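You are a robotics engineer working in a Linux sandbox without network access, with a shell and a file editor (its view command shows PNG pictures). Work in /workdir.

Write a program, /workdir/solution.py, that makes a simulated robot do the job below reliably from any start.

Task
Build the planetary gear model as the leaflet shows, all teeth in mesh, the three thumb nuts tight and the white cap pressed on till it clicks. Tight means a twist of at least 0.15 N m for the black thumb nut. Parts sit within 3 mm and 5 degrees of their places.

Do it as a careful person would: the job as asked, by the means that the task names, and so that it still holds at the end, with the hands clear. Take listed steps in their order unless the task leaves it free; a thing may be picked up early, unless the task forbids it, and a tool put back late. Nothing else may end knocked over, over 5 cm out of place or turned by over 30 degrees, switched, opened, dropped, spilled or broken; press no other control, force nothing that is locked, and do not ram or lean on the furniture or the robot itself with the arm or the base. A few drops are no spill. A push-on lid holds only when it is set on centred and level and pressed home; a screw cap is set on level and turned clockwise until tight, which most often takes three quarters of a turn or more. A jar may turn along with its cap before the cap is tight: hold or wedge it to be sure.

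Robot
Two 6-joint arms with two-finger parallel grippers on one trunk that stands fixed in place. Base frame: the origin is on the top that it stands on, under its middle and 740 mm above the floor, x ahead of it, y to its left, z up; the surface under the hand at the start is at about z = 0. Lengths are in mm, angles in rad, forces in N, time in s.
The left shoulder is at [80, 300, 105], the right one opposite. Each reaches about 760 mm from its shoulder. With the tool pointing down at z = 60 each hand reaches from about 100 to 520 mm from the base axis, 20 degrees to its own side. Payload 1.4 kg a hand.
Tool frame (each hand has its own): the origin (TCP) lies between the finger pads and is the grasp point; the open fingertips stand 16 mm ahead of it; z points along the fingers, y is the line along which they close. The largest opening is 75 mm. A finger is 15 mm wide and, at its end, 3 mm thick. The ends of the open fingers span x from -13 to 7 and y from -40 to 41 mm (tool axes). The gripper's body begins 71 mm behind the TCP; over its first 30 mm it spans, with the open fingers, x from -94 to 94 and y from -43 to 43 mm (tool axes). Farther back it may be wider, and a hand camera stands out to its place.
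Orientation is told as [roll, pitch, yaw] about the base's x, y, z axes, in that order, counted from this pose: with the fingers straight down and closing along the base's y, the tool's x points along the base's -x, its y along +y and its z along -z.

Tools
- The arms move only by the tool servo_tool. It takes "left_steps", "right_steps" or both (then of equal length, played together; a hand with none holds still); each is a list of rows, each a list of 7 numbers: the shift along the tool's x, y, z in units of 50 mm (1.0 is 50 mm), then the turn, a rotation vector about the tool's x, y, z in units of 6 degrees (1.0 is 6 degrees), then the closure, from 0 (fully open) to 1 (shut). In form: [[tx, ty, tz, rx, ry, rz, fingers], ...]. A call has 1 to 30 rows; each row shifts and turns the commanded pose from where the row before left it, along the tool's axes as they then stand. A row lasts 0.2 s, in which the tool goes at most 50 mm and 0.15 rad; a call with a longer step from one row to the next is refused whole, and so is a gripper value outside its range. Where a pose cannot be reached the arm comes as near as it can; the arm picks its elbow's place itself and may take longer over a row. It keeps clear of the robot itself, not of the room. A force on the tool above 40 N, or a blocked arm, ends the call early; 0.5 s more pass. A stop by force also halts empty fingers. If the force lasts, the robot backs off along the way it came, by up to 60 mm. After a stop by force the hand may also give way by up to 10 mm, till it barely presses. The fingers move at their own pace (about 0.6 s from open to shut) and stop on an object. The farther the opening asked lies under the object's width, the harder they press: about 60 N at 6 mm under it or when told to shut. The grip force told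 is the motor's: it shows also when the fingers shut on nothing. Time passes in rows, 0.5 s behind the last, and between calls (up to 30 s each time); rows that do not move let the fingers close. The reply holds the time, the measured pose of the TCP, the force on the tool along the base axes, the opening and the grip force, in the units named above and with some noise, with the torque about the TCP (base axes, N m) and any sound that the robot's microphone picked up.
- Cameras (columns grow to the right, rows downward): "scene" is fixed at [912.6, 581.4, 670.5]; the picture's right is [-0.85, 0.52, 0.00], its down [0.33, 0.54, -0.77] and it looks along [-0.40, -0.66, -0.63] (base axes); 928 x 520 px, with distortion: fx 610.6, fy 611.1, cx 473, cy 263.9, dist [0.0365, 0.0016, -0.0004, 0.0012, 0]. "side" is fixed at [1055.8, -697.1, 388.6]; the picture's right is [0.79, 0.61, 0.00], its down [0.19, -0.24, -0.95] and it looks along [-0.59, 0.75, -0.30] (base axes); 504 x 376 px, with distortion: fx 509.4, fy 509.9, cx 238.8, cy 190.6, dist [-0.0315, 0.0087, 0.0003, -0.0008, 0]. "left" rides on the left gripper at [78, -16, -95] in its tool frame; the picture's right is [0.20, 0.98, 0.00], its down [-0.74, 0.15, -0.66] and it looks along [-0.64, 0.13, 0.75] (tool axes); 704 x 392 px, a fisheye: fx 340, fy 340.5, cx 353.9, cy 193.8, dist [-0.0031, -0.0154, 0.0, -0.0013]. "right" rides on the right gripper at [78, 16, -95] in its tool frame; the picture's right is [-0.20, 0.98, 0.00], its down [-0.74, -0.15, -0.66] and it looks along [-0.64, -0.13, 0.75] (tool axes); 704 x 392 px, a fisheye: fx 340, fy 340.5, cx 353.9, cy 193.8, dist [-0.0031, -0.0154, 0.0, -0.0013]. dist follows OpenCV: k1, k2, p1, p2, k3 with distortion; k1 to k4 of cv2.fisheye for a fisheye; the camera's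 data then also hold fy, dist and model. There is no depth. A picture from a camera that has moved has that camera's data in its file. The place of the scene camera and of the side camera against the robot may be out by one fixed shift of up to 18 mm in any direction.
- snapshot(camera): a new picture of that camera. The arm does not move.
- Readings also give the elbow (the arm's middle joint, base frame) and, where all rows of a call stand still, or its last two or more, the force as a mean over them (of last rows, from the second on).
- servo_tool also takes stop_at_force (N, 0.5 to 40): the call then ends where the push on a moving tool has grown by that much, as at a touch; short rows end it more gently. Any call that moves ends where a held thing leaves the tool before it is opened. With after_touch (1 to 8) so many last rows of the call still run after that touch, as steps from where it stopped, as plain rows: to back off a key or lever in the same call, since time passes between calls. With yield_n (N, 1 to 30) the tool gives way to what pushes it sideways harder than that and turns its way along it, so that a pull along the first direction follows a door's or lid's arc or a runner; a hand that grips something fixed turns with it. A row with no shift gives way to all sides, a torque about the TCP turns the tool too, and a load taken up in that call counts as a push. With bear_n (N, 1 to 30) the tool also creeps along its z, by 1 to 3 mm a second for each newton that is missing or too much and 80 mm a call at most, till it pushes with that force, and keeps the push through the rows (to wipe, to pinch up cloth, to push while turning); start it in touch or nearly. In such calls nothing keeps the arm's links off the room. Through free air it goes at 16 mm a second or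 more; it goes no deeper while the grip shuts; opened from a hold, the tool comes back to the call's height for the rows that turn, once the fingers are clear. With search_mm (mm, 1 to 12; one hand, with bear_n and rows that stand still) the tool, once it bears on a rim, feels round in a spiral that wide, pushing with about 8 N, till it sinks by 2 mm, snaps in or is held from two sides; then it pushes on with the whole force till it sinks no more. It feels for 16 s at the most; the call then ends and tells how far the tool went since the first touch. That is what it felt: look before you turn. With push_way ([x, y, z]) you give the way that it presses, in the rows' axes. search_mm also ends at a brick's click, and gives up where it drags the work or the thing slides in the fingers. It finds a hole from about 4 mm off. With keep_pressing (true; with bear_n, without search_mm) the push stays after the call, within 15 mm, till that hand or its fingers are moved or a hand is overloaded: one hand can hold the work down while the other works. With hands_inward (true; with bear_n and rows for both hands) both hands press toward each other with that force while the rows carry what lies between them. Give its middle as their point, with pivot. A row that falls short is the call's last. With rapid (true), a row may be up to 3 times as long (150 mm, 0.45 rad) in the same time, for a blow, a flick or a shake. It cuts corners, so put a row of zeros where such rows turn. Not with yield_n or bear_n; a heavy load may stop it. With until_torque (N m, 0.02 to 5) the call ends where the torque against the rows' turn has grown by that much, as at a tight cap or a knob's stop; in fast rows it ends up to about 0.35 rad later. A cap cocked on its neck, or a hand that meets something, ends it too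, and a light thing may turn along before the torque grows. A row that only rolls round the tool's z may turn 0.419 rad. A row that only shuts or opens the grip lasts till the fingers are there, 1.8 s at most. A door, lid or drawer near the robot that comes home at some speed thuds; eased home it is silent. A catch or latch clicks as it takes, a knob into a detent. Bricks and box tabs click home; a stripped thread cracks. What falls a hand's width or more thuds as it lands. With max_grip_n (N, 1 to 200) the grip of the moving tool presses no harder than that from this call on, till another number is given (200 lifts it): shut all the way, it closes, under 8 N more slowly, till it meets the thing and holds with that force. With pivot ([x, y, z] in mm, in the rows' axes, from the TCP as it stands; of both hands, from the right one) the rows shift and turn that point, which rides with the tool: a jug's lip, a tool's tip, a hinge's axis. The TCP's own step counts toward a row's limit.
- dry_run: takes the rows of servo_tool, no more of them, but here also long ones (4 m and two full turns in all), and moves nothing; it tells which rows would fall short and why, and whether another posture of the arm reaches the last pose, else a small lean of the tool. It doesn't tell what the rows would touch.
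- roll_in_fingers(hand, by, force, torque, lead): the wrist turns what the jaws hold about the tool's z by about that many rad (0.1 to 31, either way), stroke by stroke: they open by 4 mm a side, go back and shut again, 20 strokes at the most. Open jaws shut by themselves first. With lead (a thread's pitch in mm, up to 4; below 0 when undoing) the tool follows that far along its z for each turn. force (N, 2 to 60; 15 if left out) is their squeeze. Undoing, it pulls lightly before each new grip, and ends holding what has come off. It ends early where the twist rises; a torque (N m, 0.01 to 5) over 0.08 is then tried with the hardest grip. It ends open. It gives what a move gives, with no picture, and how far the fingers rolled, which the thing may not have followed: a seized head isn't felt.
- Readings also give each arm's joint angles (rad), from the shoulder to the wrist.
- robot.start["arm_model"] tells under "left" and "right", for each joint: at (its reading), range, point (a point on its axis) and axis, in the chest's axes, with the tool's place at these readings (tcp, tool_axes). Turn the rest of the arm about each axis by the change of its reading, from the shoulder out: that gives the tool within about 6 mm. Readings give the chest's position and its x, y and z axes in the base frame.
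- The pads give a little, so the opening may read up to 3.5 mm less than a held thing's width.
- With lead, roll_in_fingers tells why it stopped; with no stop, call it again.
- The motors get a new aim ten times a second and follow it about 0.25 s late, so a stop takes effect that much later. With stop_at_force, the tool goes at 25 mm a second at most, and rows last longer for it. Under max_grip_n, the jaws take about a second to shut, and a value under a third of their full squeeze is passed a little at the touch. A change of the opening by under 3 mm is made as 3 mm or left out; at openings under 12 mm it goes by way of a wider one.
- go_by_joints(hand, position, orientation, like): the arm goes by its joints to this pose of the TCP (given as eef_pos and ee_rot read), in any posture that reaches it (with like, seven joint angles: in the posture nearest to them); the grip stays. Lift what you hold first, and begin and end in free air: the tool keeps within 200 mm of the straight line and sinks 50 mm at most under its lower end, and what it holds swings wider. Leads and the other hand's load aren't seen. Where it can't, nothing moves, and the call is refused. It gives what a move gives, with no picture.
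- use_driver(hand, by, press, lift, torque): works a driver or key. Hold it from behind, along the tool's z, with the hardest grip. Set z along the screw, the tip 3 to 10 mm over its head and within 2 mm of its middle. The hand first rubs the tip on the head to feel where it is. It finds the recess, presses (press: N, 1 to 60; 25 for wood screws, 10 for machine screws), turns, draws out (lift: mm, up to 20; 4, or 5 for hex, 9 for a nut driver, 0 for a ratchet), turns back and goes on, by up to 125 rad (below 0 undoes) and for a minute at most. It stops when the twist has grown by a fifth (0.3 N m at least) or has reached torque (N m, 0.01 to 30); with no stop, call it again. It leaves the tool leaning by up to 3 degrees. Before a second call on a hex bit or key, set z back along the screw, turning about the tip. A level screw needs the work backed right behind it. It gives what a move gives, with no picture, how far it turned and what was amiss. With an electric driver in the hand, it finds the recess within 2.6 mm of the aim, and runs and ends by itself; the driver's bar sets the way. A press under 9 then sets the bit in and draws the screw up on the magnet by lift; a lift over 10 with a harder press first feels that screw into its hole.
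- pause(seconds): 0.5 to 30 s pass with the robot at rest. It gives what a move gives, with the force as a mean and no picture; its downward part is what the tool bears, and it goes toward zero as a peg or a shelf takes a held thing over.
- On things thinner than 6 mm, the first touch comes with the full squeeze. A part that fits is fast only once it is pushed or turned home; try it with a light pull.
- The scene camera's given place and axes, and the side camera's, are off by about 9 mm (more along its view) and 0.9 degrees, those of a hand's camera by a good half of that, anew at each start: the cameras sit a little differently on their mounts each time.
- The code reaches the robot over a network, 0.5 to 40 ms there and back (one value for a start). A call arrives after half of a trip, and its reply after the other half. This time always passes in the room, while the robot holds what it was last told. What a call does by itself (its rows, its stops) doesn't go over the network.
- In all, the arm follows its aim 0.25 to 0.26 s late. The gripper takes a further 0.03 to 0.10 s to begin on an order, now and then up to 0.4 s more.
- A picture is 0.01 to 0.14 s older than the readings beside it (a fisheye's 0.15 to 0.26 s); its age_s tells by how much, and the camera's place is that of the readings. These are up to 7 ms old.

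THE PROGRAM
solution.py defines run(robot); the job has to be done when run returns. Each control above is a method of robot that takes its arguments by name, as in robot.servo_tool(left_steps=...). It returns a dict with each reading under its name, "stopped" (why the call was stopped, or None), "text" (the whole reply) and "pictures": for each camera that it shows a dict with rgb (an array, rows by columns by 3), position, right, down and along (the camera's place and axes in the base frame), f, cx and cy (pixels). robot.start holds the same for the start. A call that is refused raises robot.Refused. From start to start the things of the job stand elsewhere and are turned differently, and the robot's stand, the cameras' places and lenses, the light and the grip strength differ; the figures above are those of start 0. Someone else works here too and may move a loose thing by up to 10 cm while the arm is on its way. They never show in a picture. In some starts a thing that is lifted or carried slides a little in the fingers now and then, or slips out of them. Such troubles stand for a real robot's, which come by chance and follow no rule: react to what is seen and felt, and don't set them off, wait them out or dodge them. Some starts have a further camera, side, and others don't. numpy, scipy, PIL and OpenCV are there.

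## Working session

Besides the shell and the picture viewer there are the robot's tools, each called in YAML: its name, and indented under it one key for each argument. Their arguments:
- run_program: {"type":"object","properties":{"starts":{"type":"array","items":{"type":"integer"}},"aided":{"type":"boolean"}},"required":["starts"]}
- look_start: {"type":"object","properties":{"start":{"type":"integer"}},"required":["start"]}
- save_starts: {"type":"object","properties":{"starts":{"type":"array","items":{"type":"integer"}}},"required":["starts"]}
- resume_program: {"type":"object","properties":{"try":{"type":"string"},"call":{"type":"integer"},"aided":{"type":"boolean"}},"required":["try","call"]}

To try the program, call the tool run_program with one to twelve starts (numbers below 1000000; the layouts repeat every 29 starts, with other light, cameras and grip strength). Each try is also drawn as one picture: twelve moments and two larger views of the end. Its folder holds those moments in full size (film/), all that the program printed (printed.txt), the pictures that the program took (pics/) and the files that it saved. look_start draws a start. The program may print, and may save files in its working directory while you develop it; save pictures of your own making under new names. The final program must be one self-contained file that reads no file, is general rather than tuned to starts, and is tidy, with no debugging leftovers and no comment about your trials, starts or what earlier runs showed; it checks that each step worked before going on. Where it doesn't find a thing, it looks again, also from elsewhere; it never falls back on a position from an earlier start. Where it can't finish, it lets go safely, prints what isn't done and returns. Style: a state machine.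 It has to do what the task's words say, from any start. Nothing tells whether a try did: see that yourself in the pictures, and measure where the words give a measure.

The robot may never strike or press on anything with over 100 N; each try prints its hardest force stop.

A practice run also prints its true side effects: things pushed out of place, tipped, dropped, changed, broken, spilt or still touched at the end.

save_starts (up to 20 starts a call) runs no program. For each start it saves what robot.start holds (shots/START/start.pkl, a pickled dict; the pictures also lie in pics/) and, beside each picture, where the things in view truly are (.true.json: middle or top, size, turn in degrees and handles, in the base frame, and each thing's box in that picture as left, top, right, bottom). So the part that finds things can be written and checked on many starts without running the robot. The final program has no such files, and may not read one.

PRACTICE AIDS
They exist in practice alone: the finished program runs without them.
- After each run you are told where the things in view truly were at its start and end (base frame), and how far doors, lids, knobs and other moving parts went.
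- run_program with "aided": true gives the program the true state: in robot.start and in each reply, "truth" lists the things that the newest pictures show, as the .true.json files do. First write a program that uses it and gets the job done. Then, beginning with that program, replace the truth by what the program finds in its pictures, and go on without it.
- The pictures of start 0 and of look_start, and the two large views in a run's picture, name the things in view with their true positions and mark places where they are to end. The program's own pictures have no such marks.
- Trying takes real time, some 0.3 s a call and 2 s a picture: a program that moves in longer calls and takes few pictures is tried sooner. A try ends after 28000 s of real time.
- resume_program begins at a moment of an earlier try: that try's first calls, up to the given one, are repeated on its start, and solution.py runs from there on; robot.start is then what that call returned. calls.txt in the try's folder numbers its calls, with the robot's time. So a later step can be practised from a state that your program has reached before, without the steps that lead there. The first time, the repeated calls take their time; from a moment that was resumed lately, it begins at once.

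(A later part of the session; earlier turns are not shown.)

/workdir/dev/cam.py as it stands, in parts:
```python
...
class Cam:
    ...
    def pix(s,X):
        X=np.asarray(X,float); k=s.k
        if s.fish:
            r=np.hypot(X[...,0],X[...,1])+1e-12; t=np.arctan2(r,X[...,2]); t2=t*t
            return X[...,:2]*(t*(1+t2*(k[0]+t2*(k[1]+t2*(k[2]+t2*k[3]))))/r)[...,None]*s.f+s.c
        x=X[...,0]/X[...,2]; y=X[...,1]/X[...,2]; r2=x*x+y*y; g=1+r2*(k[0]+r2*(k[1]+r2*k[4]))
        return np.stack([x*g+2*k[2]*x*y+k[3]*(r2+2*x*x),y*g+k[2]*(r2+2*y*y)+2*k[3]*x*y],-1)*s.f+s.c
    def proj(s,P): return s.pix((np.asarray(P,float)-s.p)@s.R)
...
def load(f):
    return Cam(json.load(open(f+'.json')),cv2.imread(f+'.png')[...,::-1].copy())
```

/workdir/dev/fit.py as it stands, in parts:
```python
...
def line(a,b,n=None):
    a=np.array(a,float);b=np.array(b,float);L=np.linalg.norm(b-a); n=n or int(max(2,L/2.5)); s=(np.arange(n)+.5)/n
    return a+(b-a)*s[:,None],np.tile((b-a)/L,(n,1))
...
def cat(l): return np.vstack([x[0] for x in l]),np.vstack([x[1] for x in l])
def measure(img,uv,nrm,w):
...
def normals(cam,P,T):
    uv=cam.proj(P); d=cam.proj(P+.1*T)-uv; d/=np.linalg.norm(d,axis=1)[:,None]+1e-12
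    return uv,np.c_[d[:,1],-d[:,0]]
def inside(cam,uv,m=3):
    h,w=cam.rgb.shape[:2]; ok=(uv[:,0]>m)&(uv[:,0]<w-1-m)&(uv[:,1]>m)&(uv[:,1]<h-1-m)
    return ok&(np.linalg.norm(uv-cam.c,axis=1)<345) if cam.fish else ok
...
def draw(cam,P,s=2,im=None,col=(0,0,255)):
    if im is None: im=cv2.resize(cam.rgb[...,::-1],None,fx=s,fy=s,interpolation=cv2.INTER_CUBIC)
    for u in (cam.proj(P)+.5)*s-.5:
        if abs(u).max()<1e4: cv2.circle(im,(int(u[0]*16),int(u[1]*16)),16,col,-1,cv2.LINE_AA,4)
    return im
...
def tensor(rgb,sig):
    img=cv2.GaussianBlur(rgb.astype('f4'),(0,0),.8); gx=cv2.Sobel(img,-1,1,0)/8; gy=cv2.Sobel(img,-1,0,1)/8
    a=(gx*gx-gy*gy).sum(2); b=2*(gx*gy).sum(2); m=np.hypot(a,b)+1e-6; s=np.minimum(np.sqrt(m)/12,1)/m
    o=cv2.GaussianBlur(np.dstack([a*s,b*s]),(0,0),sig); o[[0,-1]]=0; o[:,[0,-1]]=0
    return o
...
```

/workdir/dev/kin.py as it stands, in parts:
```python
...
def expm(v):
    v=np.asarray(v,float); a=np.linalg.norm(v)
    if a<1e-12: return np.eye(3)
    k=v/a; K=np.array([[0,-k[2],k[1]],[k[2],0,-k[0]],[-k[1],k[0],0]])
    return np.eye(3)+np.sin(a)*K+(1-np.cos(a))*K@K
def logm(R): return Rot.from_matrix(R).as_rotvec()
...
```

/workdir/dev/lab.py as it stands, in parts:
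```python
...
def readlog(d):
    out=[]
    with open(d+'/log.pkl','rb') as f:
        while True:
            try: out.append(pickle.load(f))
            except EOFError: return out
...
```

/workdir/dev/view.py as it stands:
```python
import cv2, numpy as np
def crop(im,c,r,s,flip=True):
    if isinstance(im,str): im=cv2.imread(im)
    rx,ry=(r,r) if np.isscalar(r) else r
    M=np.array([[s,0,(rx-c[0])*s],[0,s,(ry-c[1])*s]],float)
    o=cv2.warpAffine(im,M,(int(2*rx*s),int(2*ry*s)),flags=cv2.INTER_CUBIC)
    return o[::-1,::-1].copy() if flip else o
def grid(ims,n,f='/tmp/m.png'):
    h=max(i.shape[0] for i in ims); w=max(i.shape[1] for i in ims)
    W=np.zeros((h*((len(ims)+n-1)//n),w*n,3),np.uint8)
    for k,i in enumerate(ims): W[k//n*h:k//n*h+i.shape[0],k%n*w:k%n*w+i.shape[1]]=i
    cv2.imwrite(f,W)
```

View /tmp/m.png

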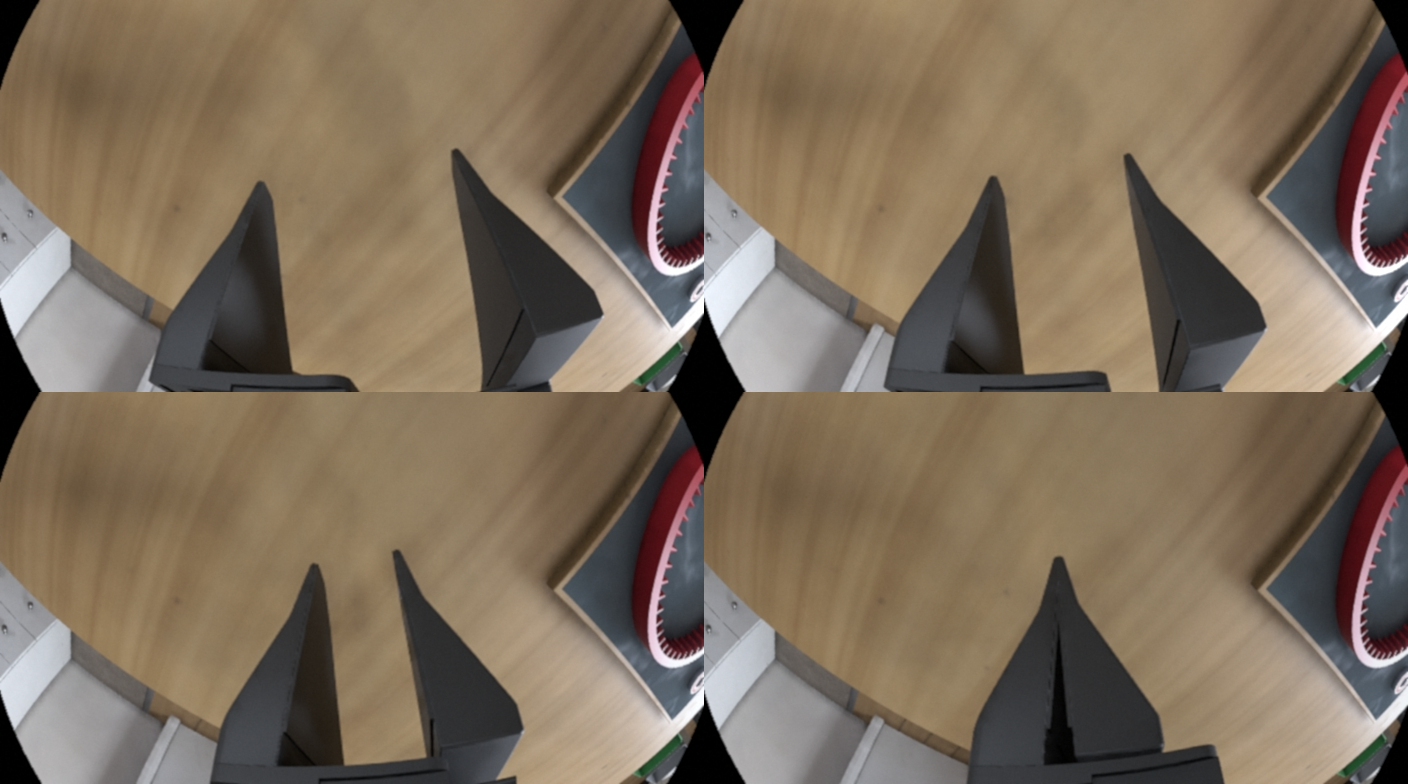

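```bash
cd /workdir/dev; cat > fing.py <<'E'
from fit import *
from view import *
import pickle,copy
np.set_printoptions(precision=2,suppress=True,linewidth=160)
MR={'left':np.array([[.2017,-.7392,-.6426],[.9794,.1527,.1319],[0,-.656,.7548]])}
MR['right']=MR['left']*np.array([[-1,1,1],[1,-1,-1],[1,1,1]])
MP={'left':np.array([78,-16,-95.]),'right':np.array([78,16,-95.])}
V=[]
for s in range(4):
    last=None
    for n,name,kw,o in readlog(f'../runs/009_start{s}'):
        if name=='snapshot':
            h=kw['camera']; c=Cam(o['pictures'][h]); R=rpy(last[h+'_ee_rot']); p=np.array(last[h+'_eef_pos'])
            if last[h+'_gripper_width']>70: print(s,h,R.T@(c.p-p),np.degrees(logm(R.T@c.R@MR[h].T)))
            c.p=MP[h].copy(); c.R=Rot.from_matrix(MR[h]).as_matrix(); V.append((s*2+(h=='left'),c,last[h+'_gripper_width']))
        else: last=o
def at(v,sg,w): v=np.array(v,float); return np.stack([v[...,0],sg*(v[...,1]+w/2),v[...,2]],-1)
obs={'A':[(75,1,(454,149)),(29,1,(394,158)),(75,-1,(264,181)),(29,-1,(318,172))],'B':[(75,-1,(272,197)),(29,-1,(324,189)),(50,-1,(298,193))],
'K':[(75,1,(491,193)),(29,1,(419,205)),(75,-1,(235,233)),(29,-1,(292,222))],'D':[(75,1,(596,293)),(29,1,(519,321)),(75,-1,(165,332)),(29,-1,(222,325))],
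'F':[(75,1,(603,315)),(29,1,(522,338)),(75,-1,(157,352))],'C':[(75,1,(536,336)),(29,1,(441,354)),(75,-1,(203,365)),(29,-1,(278,372))]}
c=V[0][1]
def res(x):
    r=[x[:3]/8,(x[3:6]-(5.5,0,16))*5,[x[7]*3]]
    for i,k in enumerate(obs):
        for w,sg,uv in obs[k]: r.append(c.pix((at(x[3+3*i:6+3*i],sg,w)-c.p-x[:3])@c.R)-uv)
    return np.concatenate(r)
s=least_squares(res,np.r_[0,0,0,[5,0,16],[-5,0,16],[8,8,-10],[15,25,-50],[15,25,-55],[15,3,-55]]); print(s.x.reshape(-1,3),np.abs(s.fun).max())
pickle.dump((V,s.x),open('/tmp/fv.pkl','wb'))
E
python fing.py
```

```text
0 right [ 78.46  15.66 -94.66] [ 0.02 -0.06  0.11]
0 left [ 77.8  -15.3  -96.01] [-0.04  0.01 -0.05]
1 right [ 77.51  15.72 -94.82] [ 0.09 -0.02  0.14]
1 left [ 78.97 -15.65 -96.18] [-0.   -0.   -0.07]
2 right [ 77.89  15.75 -94.69] [ 0.16 -0.09 -0.05]
2 left [ 78.99 -15.38 -96.16] [ 0.04 -0.1  -0.24]
3 right [ 77.98  16.86 -94.45] [-0.02 -0.08 -0.01]
3 left [ 77.56 -16.58 -96.3 ] [-0.02 -0.12 -0.12]
[[  1.67  -1.44   7.42]
 [  5.5    0.06  16.  ]
 [ -3.25   0.1   15.7 ]
 [  6.16   5.89 -11.22]
 [  0.92  26.27 -49.64]
 [  3.2   24.73 -58.19]
 [  4.97   4.71 -59.9 ]] 13.87671966552466
```

```bash
cd /workdir/dev; python -c "
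from view import *
f='../runs/009_start0/pics/004_right.png'; g='../runs/009_start0/pics/011_right.png'; h='../runs/009_start0/pics/009_right.png'
G=lambda f:(255*(cv2.imread(f)/255.)**.6).astype('u1')
grid([crop(G(f),(260,205),38,6,False),crop(G(f),(470,175),38,6,False),crop(G(g),(355,190),38,6,False)],3)
"
```

```text
(no output)
```

View /tmp/m.png

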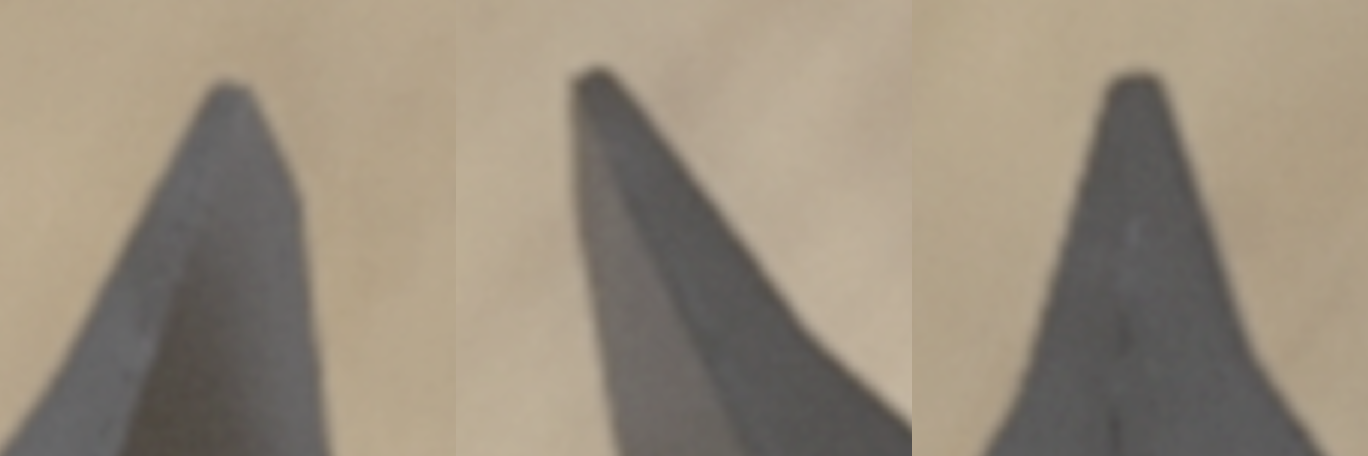

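```bash
cd /workdir/dev; cat > fing2.py <<'E'
from fit import *
from view import *
import pickle,copy
np.set_printoptions(precision=2,suppress=True,linewidth=160)
V,x0=pickle.load(open('/tmp/fv.pkl','rb'))
X=np.array([[-30,3,-50],[-3.3,0,15.7],[5.5,0,16],[5.5,1.8,16],[6.2,5.9,-11.2],[1,26,-49.6]])
def at(v,sg,w): return np.stack([v[...,0],sg*(v[...,1]+w/2),v[...,2]],-1)
def model(X,w,cy):
    E=[]
    for sg in(1,-1):
        v=at(X,sg,w); L=[(2,3,3,0.25,.75),(3,4,12,.05,.92),(4,5,10,.08,.85)]
        if w/2-sg*cy>8 and w>20: L+=[(0,1,14,.15,.95),(1,2,4,.15,.85)]
        E+=[line(v[a]+(v[b]-v[a])*s0,v[a]+(v[b]-v[a])*s1,n) for a,b,n,s0,s1 in L]
    return cat(E)
cams={k:np.zeros(6) for k in range(8)}
def camof(c,e): d=copy.copy(c); d.p=c.p+e[:3]; d.R=expm(e[3:]/100)@c.R; return d
for k,c,w in V:
    if w>70:
        Tn=tensor(c.rgb,2.); P,T=model(X,w,c.p[1]); P=P[np.abs(P[:,2]-16)<45]; T=model(X,w,c.p[1])[1][np.abs(model(X,w,c.p[1])[0][:,2]-16)<45]
        n=normals(c,P,T)[1]; o=np.c_[n[:,0]**2-n[:,1]**2,2*n[:,0]*n[:,1]]
        G=np.mgrid[-15:15.1:1,-15:15.1:1,-15:15.1:1].reshape(3,-1).T; U=c.pix((P[None]-c.p-G[:,None])@c.R).astype('f4')
        cams[k][:3]=G[(cv2.remap(Tn,U,None,cv2.INTER_LINEAR)*o).sum((1,2)).argmax()]
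for wd in(8,6,4,3,2,2):
    M=[]
    for k,c,w in V:
        d=camof(c,cams[k]); cy=d.p[1]; P,T=model(X,w,cy); uv,n=normals(d,P,T); t,g=measure(c.rgb.astype('f4'),uv,n,wd); M.append((k,c,w,cy,uv+t[:,None]*n,n,(g>8)&inside(d,uv)))
    def res(x):
        X_=x[:18].reshape(6,3); E=x[18:].reshape(8,6); r=[(E/(5,5,5,.9,.9,.9)).ravel()*.3,(X_[2]-(5.5,0,16))*(30,0,30),(X_-X).ravel()*.05,[(X_[0,2]+50)*3]]
        for k,c,w,cy,tg,n,ok in M: r.append(((camof(c,E[k]).proj(model(X_,w,cy)[0])-tg)*n).sum(1)*ok)
        return np.concatenate(r)
    s=least_squares(res,np.r_[X.ravel(),np.ravel(list(cams.values()))],loss='soft_l1',f_scale=.5,max_nfev=12); X=s.x[:18].reshape(6,3); cams=dict(enumerate(s.x[18:].reshape(8,6))); print(wd,np.median(np.abs(s.fun)))
print(X); print(np.array(list(cams.values())))
grid([draw(camof(c,cams[k]),model(X,w,camof(c,cams[k]).p[1])[0],1)[100:,100:640] for k,c,w in V[::4]+V[1:4]+V[5:6]],3)
E
python fing2.py
```

```text
8 0.37380808203261384
6 0.41663955189838536
4 0.3981294836894267
3 0.4036160792084938
2 0.39730917211272304
2 0.3218953476819575
[[-62.24   2.64 -50.  ]
 [ -6.65  -0.49  14.04]
 [  5.5    0.13  16.  ]
 [  7.3    2.06  14.06]
 [  7.88   6.49 -13.12]
 [  8.17  12.34 -26.56]]
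[[ 3.01 -2.96  5.48 -1.25 -0.02 -1.1 ]
 [ 0.61 -4.61 -3.42  0.85 -0.53  1.  ]
 [ 1.13 -1.42 -5.14 -1.53 -0.17 -1.39]
 [ 9.67  1.7  -2.83  0.23  0.35  0.47]
 [-2.5   1.66  1.9  -0.87  0.32 -1.41]
 [-3.6  -2.97 11.21  0.74 -0.22  0.27]
 [ 8.24  2.68 -6.76 -1.61  0.94 -0.53]
 [-2.73  6.2  -3.58 -0.54 -0.52  0.69]]
```

View /tmp/m.png

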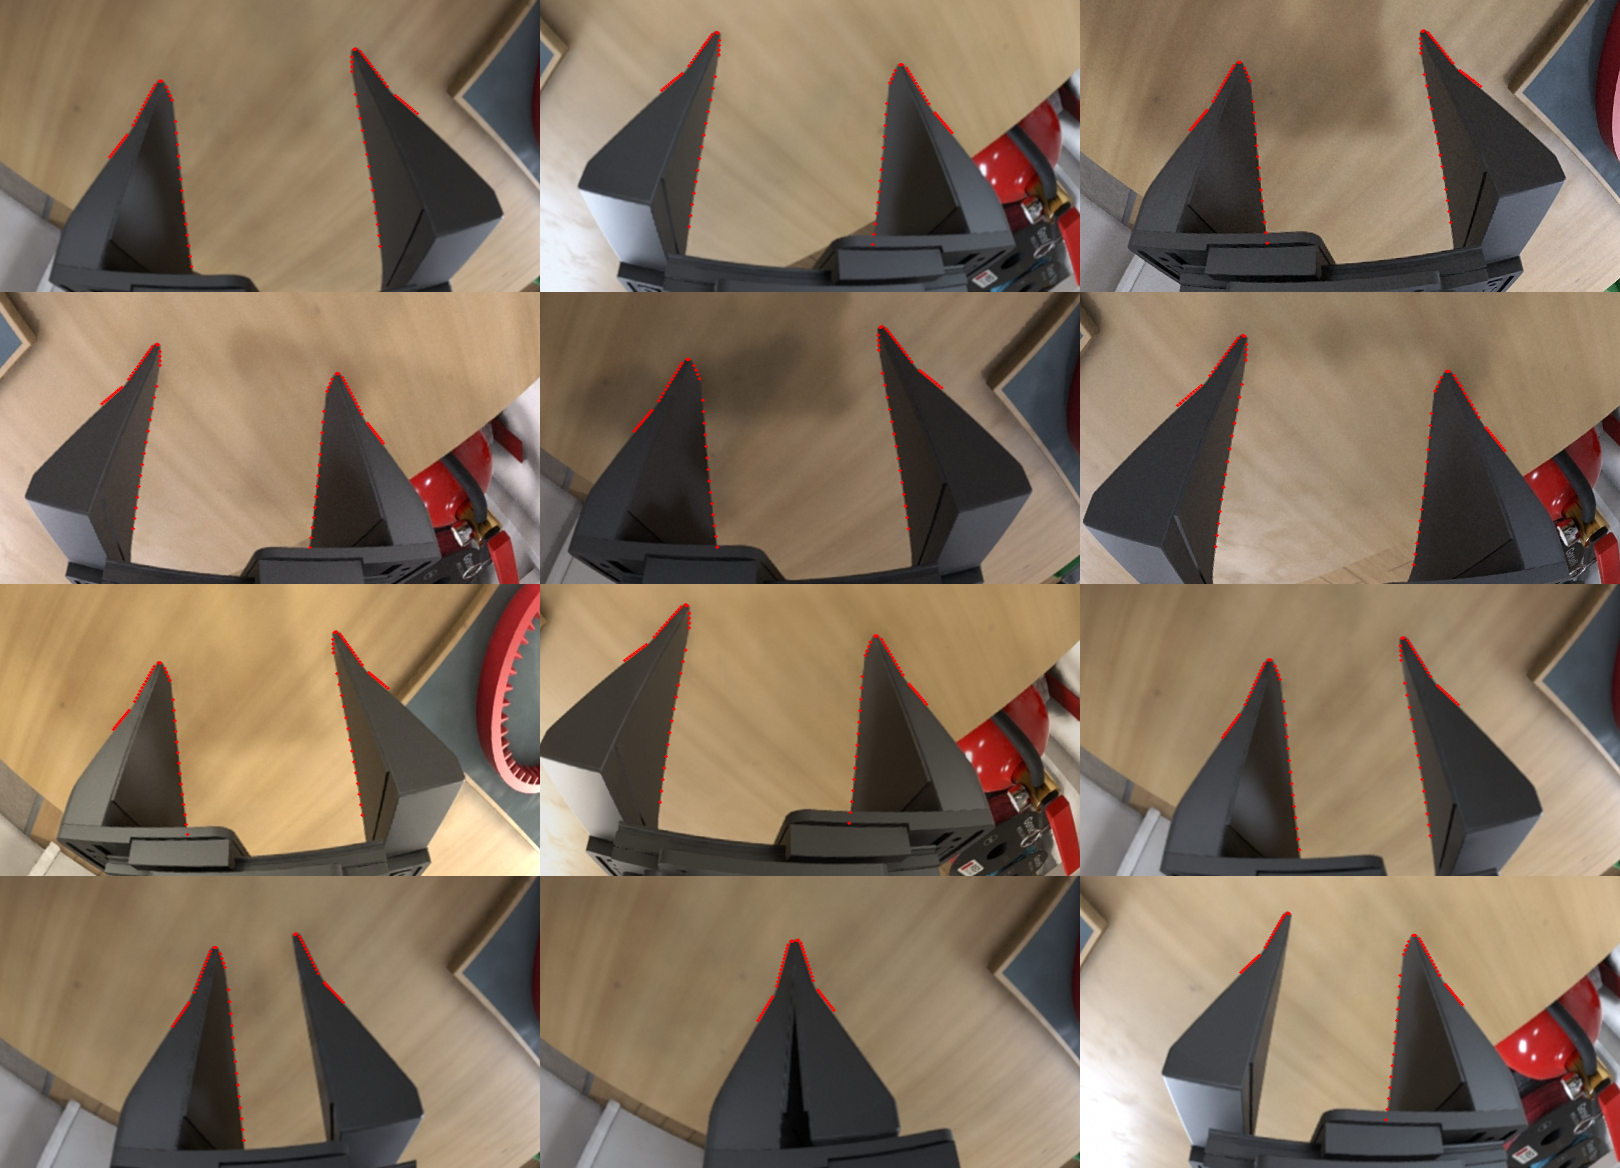

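```bash
cd /workdir/dev; cat > fing2.py <<'E'
from fit import *
from view import *
import pickle,copy
np.set_printoptions(precision=2,suppress=True,linewidth=160)
V,x0=pickle.load(open('/tmp/fv.pkl','rb'))
X0=np.array([[-55,2,-50],[-5,0,15.7],[5.5,0,16],[5.5,1.8,16],[6.2,5.9,-11.2],[1,26,-49.6]]); X=np.array([X0,X0])
def at(v,sg,w): return np.stack([v[...,0],sg*(v[...,1]+w/2),v[...,2]],-1)
def model(X,w,cy):
    E=[]
    for i,sg in enumerate((1,-1)):
        v=at(X[i],sg,w); L=[(2,3,3,0.25,.75),(3,4,12,.05,.9),(4,5,12,.1,.85)]
        if w/2-sg*cy>8 and w>20: L+=[(0,1,14,.25,.95),(1,2,4,.15,.85)]
        E+=[line(v[a]+(v[b]-v[a])*s0,v[a]+(v[b]-v[a])*s1,n) for a,b,n,s0,s1 in L]
    return cat(E)
cams=dict(enumerate(np.array([[3.01,-2.96,5.48,0,0,0],[0.61,-4.61,-3.42,0,0,0],[1.13,-1.42,-5.14,0,0,0],[9.67,1.7,-2.83,0,0,0],[-2.5,1.66,1.9,0,0,0],[-3.6,-2.97,11.21,0,0,0],[8.24,2.68,-6.76,0,0,0],[-2.73,6.2,-3.58,0,0,0]])))
def camof(c,e): d=copy.copy(c); d.p=c.p+e[:3]; d.R=expm(e[3:]/100)@c.R; return d
for wd in(10,8,6,4,3,2,2):
    M=[]
    for k,c,w in V:
        d=camof(c,cams[k]); cy=d.p[1]; P,T=model(X,w,cy); uv,n=normals(d,P,T); t,g=measure(c.rgb.astype('f4'),uv,n,wd); M.append((k,c,w,cy,uv+t[:,None]*n,n,(g>8)&inside(d,uv)))
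    def res(x):
        X_=x[:36].reshape(2,6,3); E=x[36:].reshape(8,6); r=[(E/(5,5,5,.9,.9,.9)).ravel()*.3,(X_[:,2].mean(0)-(5.5,0,16))*(30,0,30),(X_-X0).ravel()*.03,(X_[:,0,2]+50)*3,(X_[:,5,2]+50)*3,(X_[:,3,2]-X_[:,2,2])*1,[(X_[0,2,1]-X_[1,2,1])*30]]
        for k,c,w,cy,tg,n,ok in M: r.append(((camof(c,E[k]).proj(model(X_,w,cy)[0])-tg)*n).sum(1)*ok)
        return np.concatenate(r)
    s=least_squares(res,np.r_[X.ravel(),np.ravel(list(cams.values()))],loss='soft_l1',f_scale=.5,max_nfev=25); X=s.x[:36].reshape(2,6,3); cams=dict(enumerate(s.x[36:].reshape(8,6))); print(wd,np.median(np.abs(s.fun)))
print(X); print(np.array(list(cams.values())))
grid([draw(camof(c,cams[k]),model(X,w,camof(c,cams[k]).p[1])[0],2)[200:,200:1280] for k,c,w in [V[0],V[4]]],1)
E
python fing2.py
```

```text
10 0.3918178999857971
8 0.4143147725571912
6 0.4034513243929033
4 0.4053210675241361
3 0.4072447856650425
2 0.409718515116792
2 0.41128073209848715
[[[-63.83   2.64 -50.  ]
  [ -6.99  -0.51  14.96]
  [  5.59  -0.13  15.86]
  [  6.56   2.09  15.14]
  [  7.3    6.58 -12.75]
  [  8.11  21.49 -50.  ]]

 [[-63.84   2.61 -50.  ]
  [ -6.94  -0.49  15.3 ]
  [  5.41  -0.13  16.14]
  [  6.4    2.1   15.49]
  [  7.11   6.67 -12.7 ]
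  [  8.18  21.36 -50.  ]]]
[[ 2.2  -2.44  6.47 -0.91  0.07 -0.89]
 [-0.29 -4.91 -2.65  0.6  -0.26  0.94]
 [ 0.41 -0.95 -3.93 -1.25 -0.21 -1.2 ]
 [ 9.18  1.18 -1.54 -0.16  0.13  0.31]
 [-3.26  2.32  3.13 -0.43  0.29 -1.15]
 [-4.21 -3.8  12.59  0.07 -0.43 -0.06]
 [ 7.49  3.24 -5.68 -1.24  0.96 -0.36]
 [-3.51  5.85 -2.62 -0.82 -0.41  0.6 ]]
```

```bash
cd /workdir/dev; cat >> fing2.py <<'E'
np.set_printoptions(precision=1,suppress=True,linewidth=250)
for k,c,w,cy,tg,n,ok in M[:8]:
    r=((camof(c,cams[k]).proj(model(X,w,cy)[0])-tg)*n).sum(1)*ok; print(k,w,' '.join('%d'%round(x*10) for x in r))
E
python fing2.py | tail -8
```

```text
0 75.0 -3 -4 -2 0 0 -1 1 0 2 2 2 2 2 2 3 3 4 4 5 5 5 8 7 7 8 9 9 1 0 -3 -1 0 -1 -4 -4 -3 -5 -5 -2 -3 4 1 -1 -2 -8 -3 0 -1 -3 -3 -3 -7 -3 -6 -5 -7 -7 -7 -8 -7 -5 -5 -5 -6 -6 -8 -8 -9 -8 -10 -10 -10 2 0 2 3 1 2 1 2 1 5 1 2 -1 -6 4 5 4 3
0 50.0 1 -2 -3 -5 -5 -3 -4 -4 -4 -4 -4 -5 -6 -4 -4 -4 -3 -3 -3 -3 -4 -3 -2 -4 -2 -2 -2 2 3 3 2 0 1 -1 -5 0 -4 -3 -2 1 5 4 3 5 0 -1 0 0 1 -1 -1 0 -1 -1 -1 0 -1 1 1 0 3 4 3 3 1 1 1 1 1 0 1 0 -5 -2 -2 -2 1 -4 4 -3 3 -1 5 -1 -5 -12 -3 -1 -1 -1
0 29.0 1 0 -1 -11 -12 -12 -12 -12 -11 -12 -12 -11 -11 -12 -12 -12 -13 -13 -12 -14 -14 -15 -14 -14 -15 -13 -13 -6 -3 2 6 5 6 8 7 7 7 8 8 7 9 8 10 10 10 11 11 10 10 10 11 14 12 11 -7 -8 -8 -4 -4 -5 -3 -4 -4 0 -3 -1 -5 -10 -6 -5 -2 -4
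0 0.0 -2 2 3 11 10 11 11 10 10 11 9 10 8 8 9 6 7 8 7 6 5 5 5 4 5 5 4 4 3 -1 -14 -12 -12 -11 -11 -11 -13 -11 -10 -12 -12 -9 -7 -7 -6 -5 -4 -2 -1 -2 -2 0 1 1
1 75.0 0 -1 1 6 5 6 6 6 7 8 7 9 8 7 6 6 4 7 7 8 7 8 8 6 -1 15 10 -2 -1 -2 1 -4 -5 -3 -5 0 -2 -8 -3 0 3 -4 -5 -4 -4 3 5 5 0 0 0 0 0 0 -1 -1 -1 -1 -1 -3 -1 -2 -3 -2 -4 -4 -6 -6 -6 -7 -7 -8 -1 0 1 3 1 4 6 4 8 6 9 6 -1 -1 0 1 -1 2
1 50.0 3 3 3 1 1 0 1 1 0 1 0 0 0 0 0 0 -1 -1 -2 -1 -1 0 -1 -1 0 -3 0 1 5 3 5 3 4 0 4 -2 0 0 0 3 7 1 0 0 3 0 2 2 5 4 6 5 4 5 5 4 3 5 4 3 4 4 4 3 3 2 4 3 2 3 2 3
1 29.0 0 0 0 -4 -4 -4 -5 -7 -9 -8 -8 -6 -8 -7 -8 -8 -8 -9 -10 -10 -11 -9 -10 -9 -10 -11 -11 7 5 7 7 4 8 2 8 2 5 2 5 10 10 4 3 4 4 0 1 2 8 10 9 10 10 10 11 10 11 10 10 11 9 11 10 10 11 12 11 13 12 12 13 12
1 0.0 -4 -3 -2 10 11 11 11 10 9 9 11 10 9 10 7 6 5 3 4 5 3 3 4 3 1 0 0 2 -2 -6 -14 -11 -11 -9 -11 -9 -9 -7 -9 -8 -9 -8 -10 -9 -10 -9 -9 -10 -8 -8 -7 -7 -7 -6
```

```bash
cd /workdir/dev; cat > fing2.py <<'E'
from fit import *
from view import *
import pickle,copy
np.set_printoptions(precision=2,suppress=True,linewidth=160)
V,x0=pickle.load(open('/tmp/fv.pkl','rb'))
X0=np.array([[-60,2,-50],[-6,0,15.7],[5.5,0,16],[5.5,1.8,16],[7,6.5,-12.5],[8,21.5,-50]]); X=X0.copy(); W=np.zeros(len(V))
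def at(v,sg,w): return np.stack([v[...,0],sg*(v[...,1]+w/2),v[...,2]],-1)
def model(X,w,cy,dw):
    E=[]
    for i,sg in enumerate((1,-1)):
        v=at(X,sg,w+dw); L=[(2,3,3,0.25,.75),(3,4,12,.05,.9),(4,5,12,.1,.85)]
        if w/2-sg*cy>8 and w>20: L+=[(0,1,14,.25,.95),(1,2,4,.15,.85)]
        E+=[line(v[a]+(v[b]-v[a])*s0,v[a]+(v[b]-v[a])*s1,n) for a,b,n,s0,s1 in L]
    return cat(E)
cams=dict(enumerate(np.array([[2.2,-2.44,6.47,-0.91,0.07,-0.89],[-0.29,-4.91,-2.65,0.6,-0.26,0.94],[0.41,-0.95,-3.93,-1.25,-0.21,-1.2],[9.18,1.18,-1.54,-0.16,0.13,0.31],[-3.26,2.32,3.13,-0.43,0.29,-1.15],[-4.21,-3.8,12.59,0.07,-0.43,-0.06],[7.49,3.24,-5.68,-1.24,0.96,-0.36],[-3.51,5.85,-2.62,-0.82,-0.41,0.6]])))
def camof(c,e): d=copy.copy(c); d.p=c.p+e[:3]; d.R=expm(e[3:]/100)@c.R; return d
for wd in(4,3,2):
    M=[]
    for (k,c,w),dw in zip(V,W):
        d=camof(c,cams[k]); cy=d.p[1]; P,T=model(X,w,cy,dw); uv,n=normals(d,P,T); t,g=measure(c.rgb.astype('f4'),uv,n,wd); M.append((k,c,w,cy,uv+t[:,None]*n,n,(g>8)&inside(d,uv)))
    def res(x):
        X_=x[:18].reshape(6,3); E=x[18:66].reshape(8,6); W=x[66:]; r=[(E/(5,5,5,.9,.9,.9)).ravel()*.3,(X_[2]-(5.5,0,16))*(30,0,30),(X_-X0).ravel()*.03,(X_[[0,5],2]+50)*3,[(X_[3,2]-X_[2,2])*1],W[::4]*30]
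        for (k,c,w,cy,tg,n,ok),dw in zip(M,W): r.append(((camof(c,E[k]).proj(model(X_,w,cy,dw)[0])-tg)*n).sum(1)*ok)
        return np.concatenate(r)
    s=least_squares(res,np.r_[X.ravel(),np.ravel(list(cams.values())),W],loss='soft_l1',f_scale=.5,max_nfev=20); X=s.x[:18].reshape(6,3); cams=dict(enumerate(s.x[18:66].reshape(8,6))); W=s.x[66:]; print(wd,np.median(np.abs(s.fun)))
print(X); print(np.array(list(cams.values()))); print(W.reshape(8,4))
E
python fing2.py
```

```text
4 0.09945162955828565
3 0.09122404151856393
2 0.09086614620977945
[[-64.08   2.33 -50.  ]
 [ -6.31  -1.13  14.22]
 [  5.5   -0.5   16.  ]
 [  6.08   1.91  15.8 ]
 [  6.28   6.66 -11.5 ]
 [  6.44  22.65 -50.  ]]
[[ 1.73 -1.61  7.39 -0.36 -0.08 -0.43]
 [-1.15 -6.35 -1.59 -0.31 -0.21  0.19]
 [-0.32 -0.02 -3.09 -0.64 -0.14 -0.73]
 [ 8.66  0.11 -0.4  -0.81 -0.06 -0.21]
 [-4.15  3.3   3.93  0.28  0.48 -0.63]
 [-5.09 -4.97 13.76 -0.77 -0.45 -0.75]
 [ 6.87  4.46 -4.66 -0.5   0.88  0.25]
 [-4.31  5.13 -1.89 -1.31 -0.23  0.27]]
[[ 0.    0.52  0.96 -0.61]
 [ 0.    0.53  1.   -0.54]
 [-0.    0.47  0.97 -0.61]
 [-0.    0.52  0.98 -0.58]
 [ 0.    0.26  1.04 -0.59]
 [-0.    0.25  1.1  -0.42]
 [-0.    0.52  0.98 -0.58]
 [-0.    0.47  0.92 -0.64]]
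```

```bash
cd /workdir/dev; python -c "
from view import *
G=lambda f:(255*(cv2.imread(f)/255.)**.8).astype('u1')
grid([crop(G('../runs/003_start0/pics/032_scene.png'),(720,200),(210,170),2,False),crop(G('../runs/004_start0/pics/208_side.png'),(150,170),(140,113),3,False)],2)
"; ls ../runs/003_start0/pics | grep png | tr '\n' ' '
```

```text
000_left.png 000_right.png 000_scene.png 000_side.png 002_left.png 004_left.png 006_left.png 008_left.png 011_left.png 013_left.png 015_left.png 017_left.png 020_left.png 022_left.png 024_left.png 026_left.png 028_right.png 031_right.png 032_scene.png 
```

View /tmp/m.png

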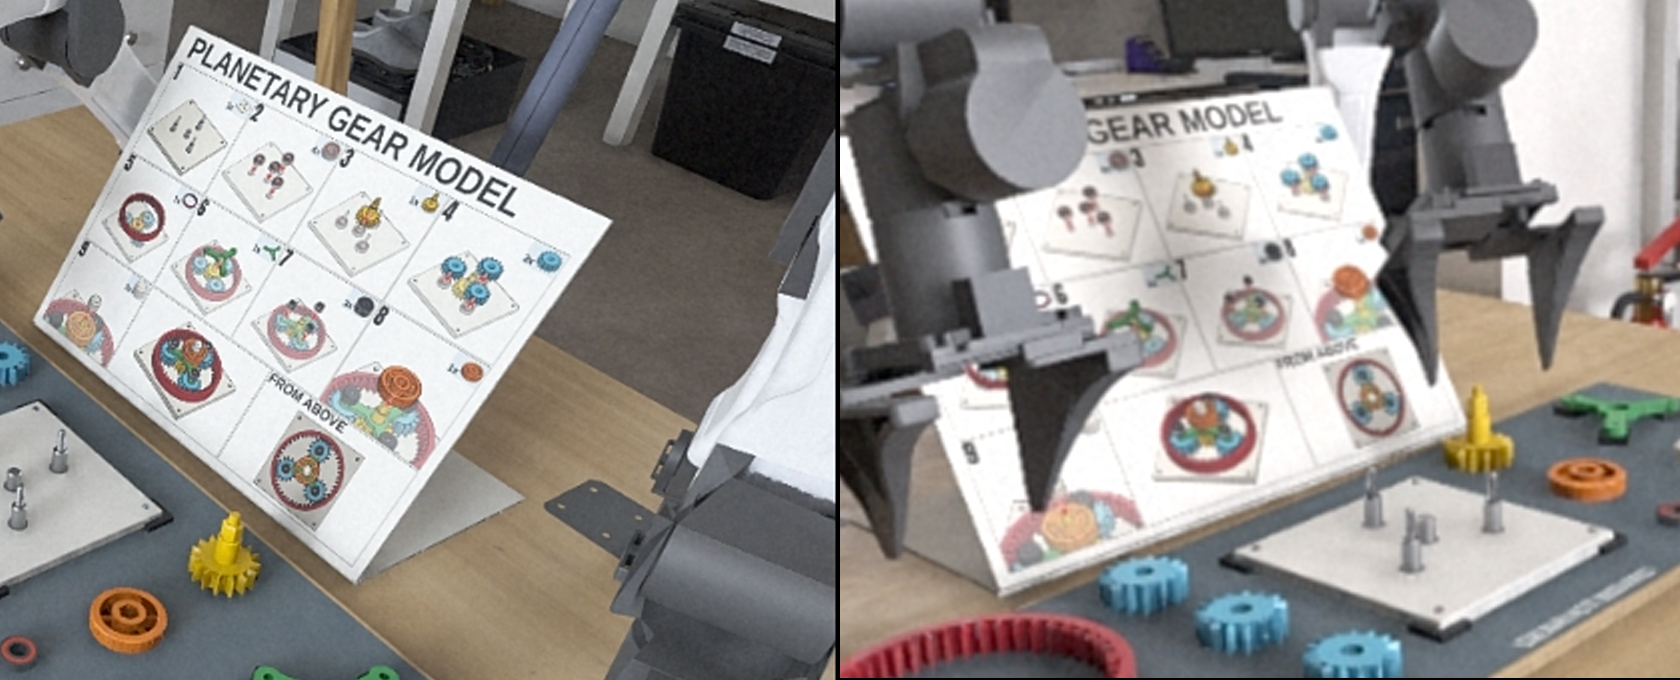

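```bash
cd /workdir/dev; sed -i 's/for dx,dy in((0,0).*/for dx,dy in((-60,20),(-80,20),(-100,20),(-120,20),(-140,20),(-170,20)):/' leaf1.py; python leaf1.py
```

```text
foot [ 93.434 187.185   1.   ] mount [ 91.513 205.626   1.   ] [ 32.423 195.221   1.   ]
board [ 592.734 -413.808    9.   ] [320.214 368.812   9.   ] [597.603 367.258   9.   ]
table [ 683.077 -618.923    0.   ] [-111.088   45.403    0.   ] [-114.41   186.514    0.   ] [ -65.857 -650.029    0.   ]
moved [105.018 226.935   1.   ] [ 129.264 -195.345  267.   ]
right 20 0 -60,20:[38,39,25,46] -80,20:[45,46,34,53] -100,20:[52,52,43,59] -120,20:[59,59,52,65] -140,20:[66,66,61,71] -170,20:[77,76,74,80]
right 28 0 -60,20:[43,44,33,50] -80,20:[49,50,40,56] -100,20:[55,56,48,61] -120,20:[62,62,56,67] -140,20:[68,68,64,72] -170,20:[78,77,75,81]
right 28 25 -60,20:[45,46,35,53] -80,20:[51,52,42,58] -100,20:[57,58,50,63] -120,20:[63,64,57,68] -140,20:[69,69,65,74] -170,20:[79,78,76,81]
right 35 30 -60,20:[50,51,41,57] -80,20:[55,56,47,62] -100,20:[61,62,54,66] -120,20:[66,67,61,71] -140,20:[72,72,68,76] -170,20:[80,79,78,82]
left 20 0 -60,20:[26,28,36,999] -80,20:[34,36,43,999] -100,20:[43,45,51,999] -120,20:[51,53,58,999] -140,20:[60,61,66,999] -170,20:[73,73,77,999]
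left 28 0 -60,20:[33,34,42,20] -80,20:[41,41,48,29] -100,20:[48,49,55,38] -120,20:[56,56,61,48] -140,20:[64,63,68,57] -170,20:[75,74,78,71]
left 28 25 -60,20:[35,36,44,18] -80,20:[42,43,50,28] -100,20:[50,50,57,37] -120,20:[57,57,63,47] -140,20:[65,65,69,57] -170,20:[76,75,79,71]
left 35 30 -60,20:[41,42,49,31] -80,20:[47,48,55,39] -100,20:[54,54,60,47] -120,20:[61,61,66,55] -140,20:[67,67,72,63] -170,20:[77,77,80,75]
```

```bash
cd /workdir/dev; cat > zoom.py <<'E'
from fit import *; from view import *; import pickle,glob
D,cams=pickle.load(open('ba.pkl','rb'))
ims=[]
for P,rad,nb in(((455,-170,20),36,2),((375,135,40),45,2),((555,-300,14),22,1),((555,255,16),20,1),((495,235,16),20,1),((470,140,16),34,1),((405,275,20),65,1),((415,-20,38),28,1),((470,-300,22),30,1),((460,-20,28),20,1)):
    L=[]
    for c in cams:
        uv=c.proj(np.array(P,float)); d=np.linalg.norm(c.p-P); m=rad*340/d*.8
        if m<uv[0]<704-m and m*.7<uv[1]<300 and ((P-c.p)@c.R)[2]>0: L.append((d,uv,c))
    L.sort(key=lambda x:x[0])
    for d,uv,c in L[:nb]:
        r=rad*340/d; ims.append(crop(np.ascontiguousarray(c.rgb[...,::-1]),uv,r,195/r)[:390,:390])
grid(ims,4)
E
python zoom.py
```

```text
(no output)
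```

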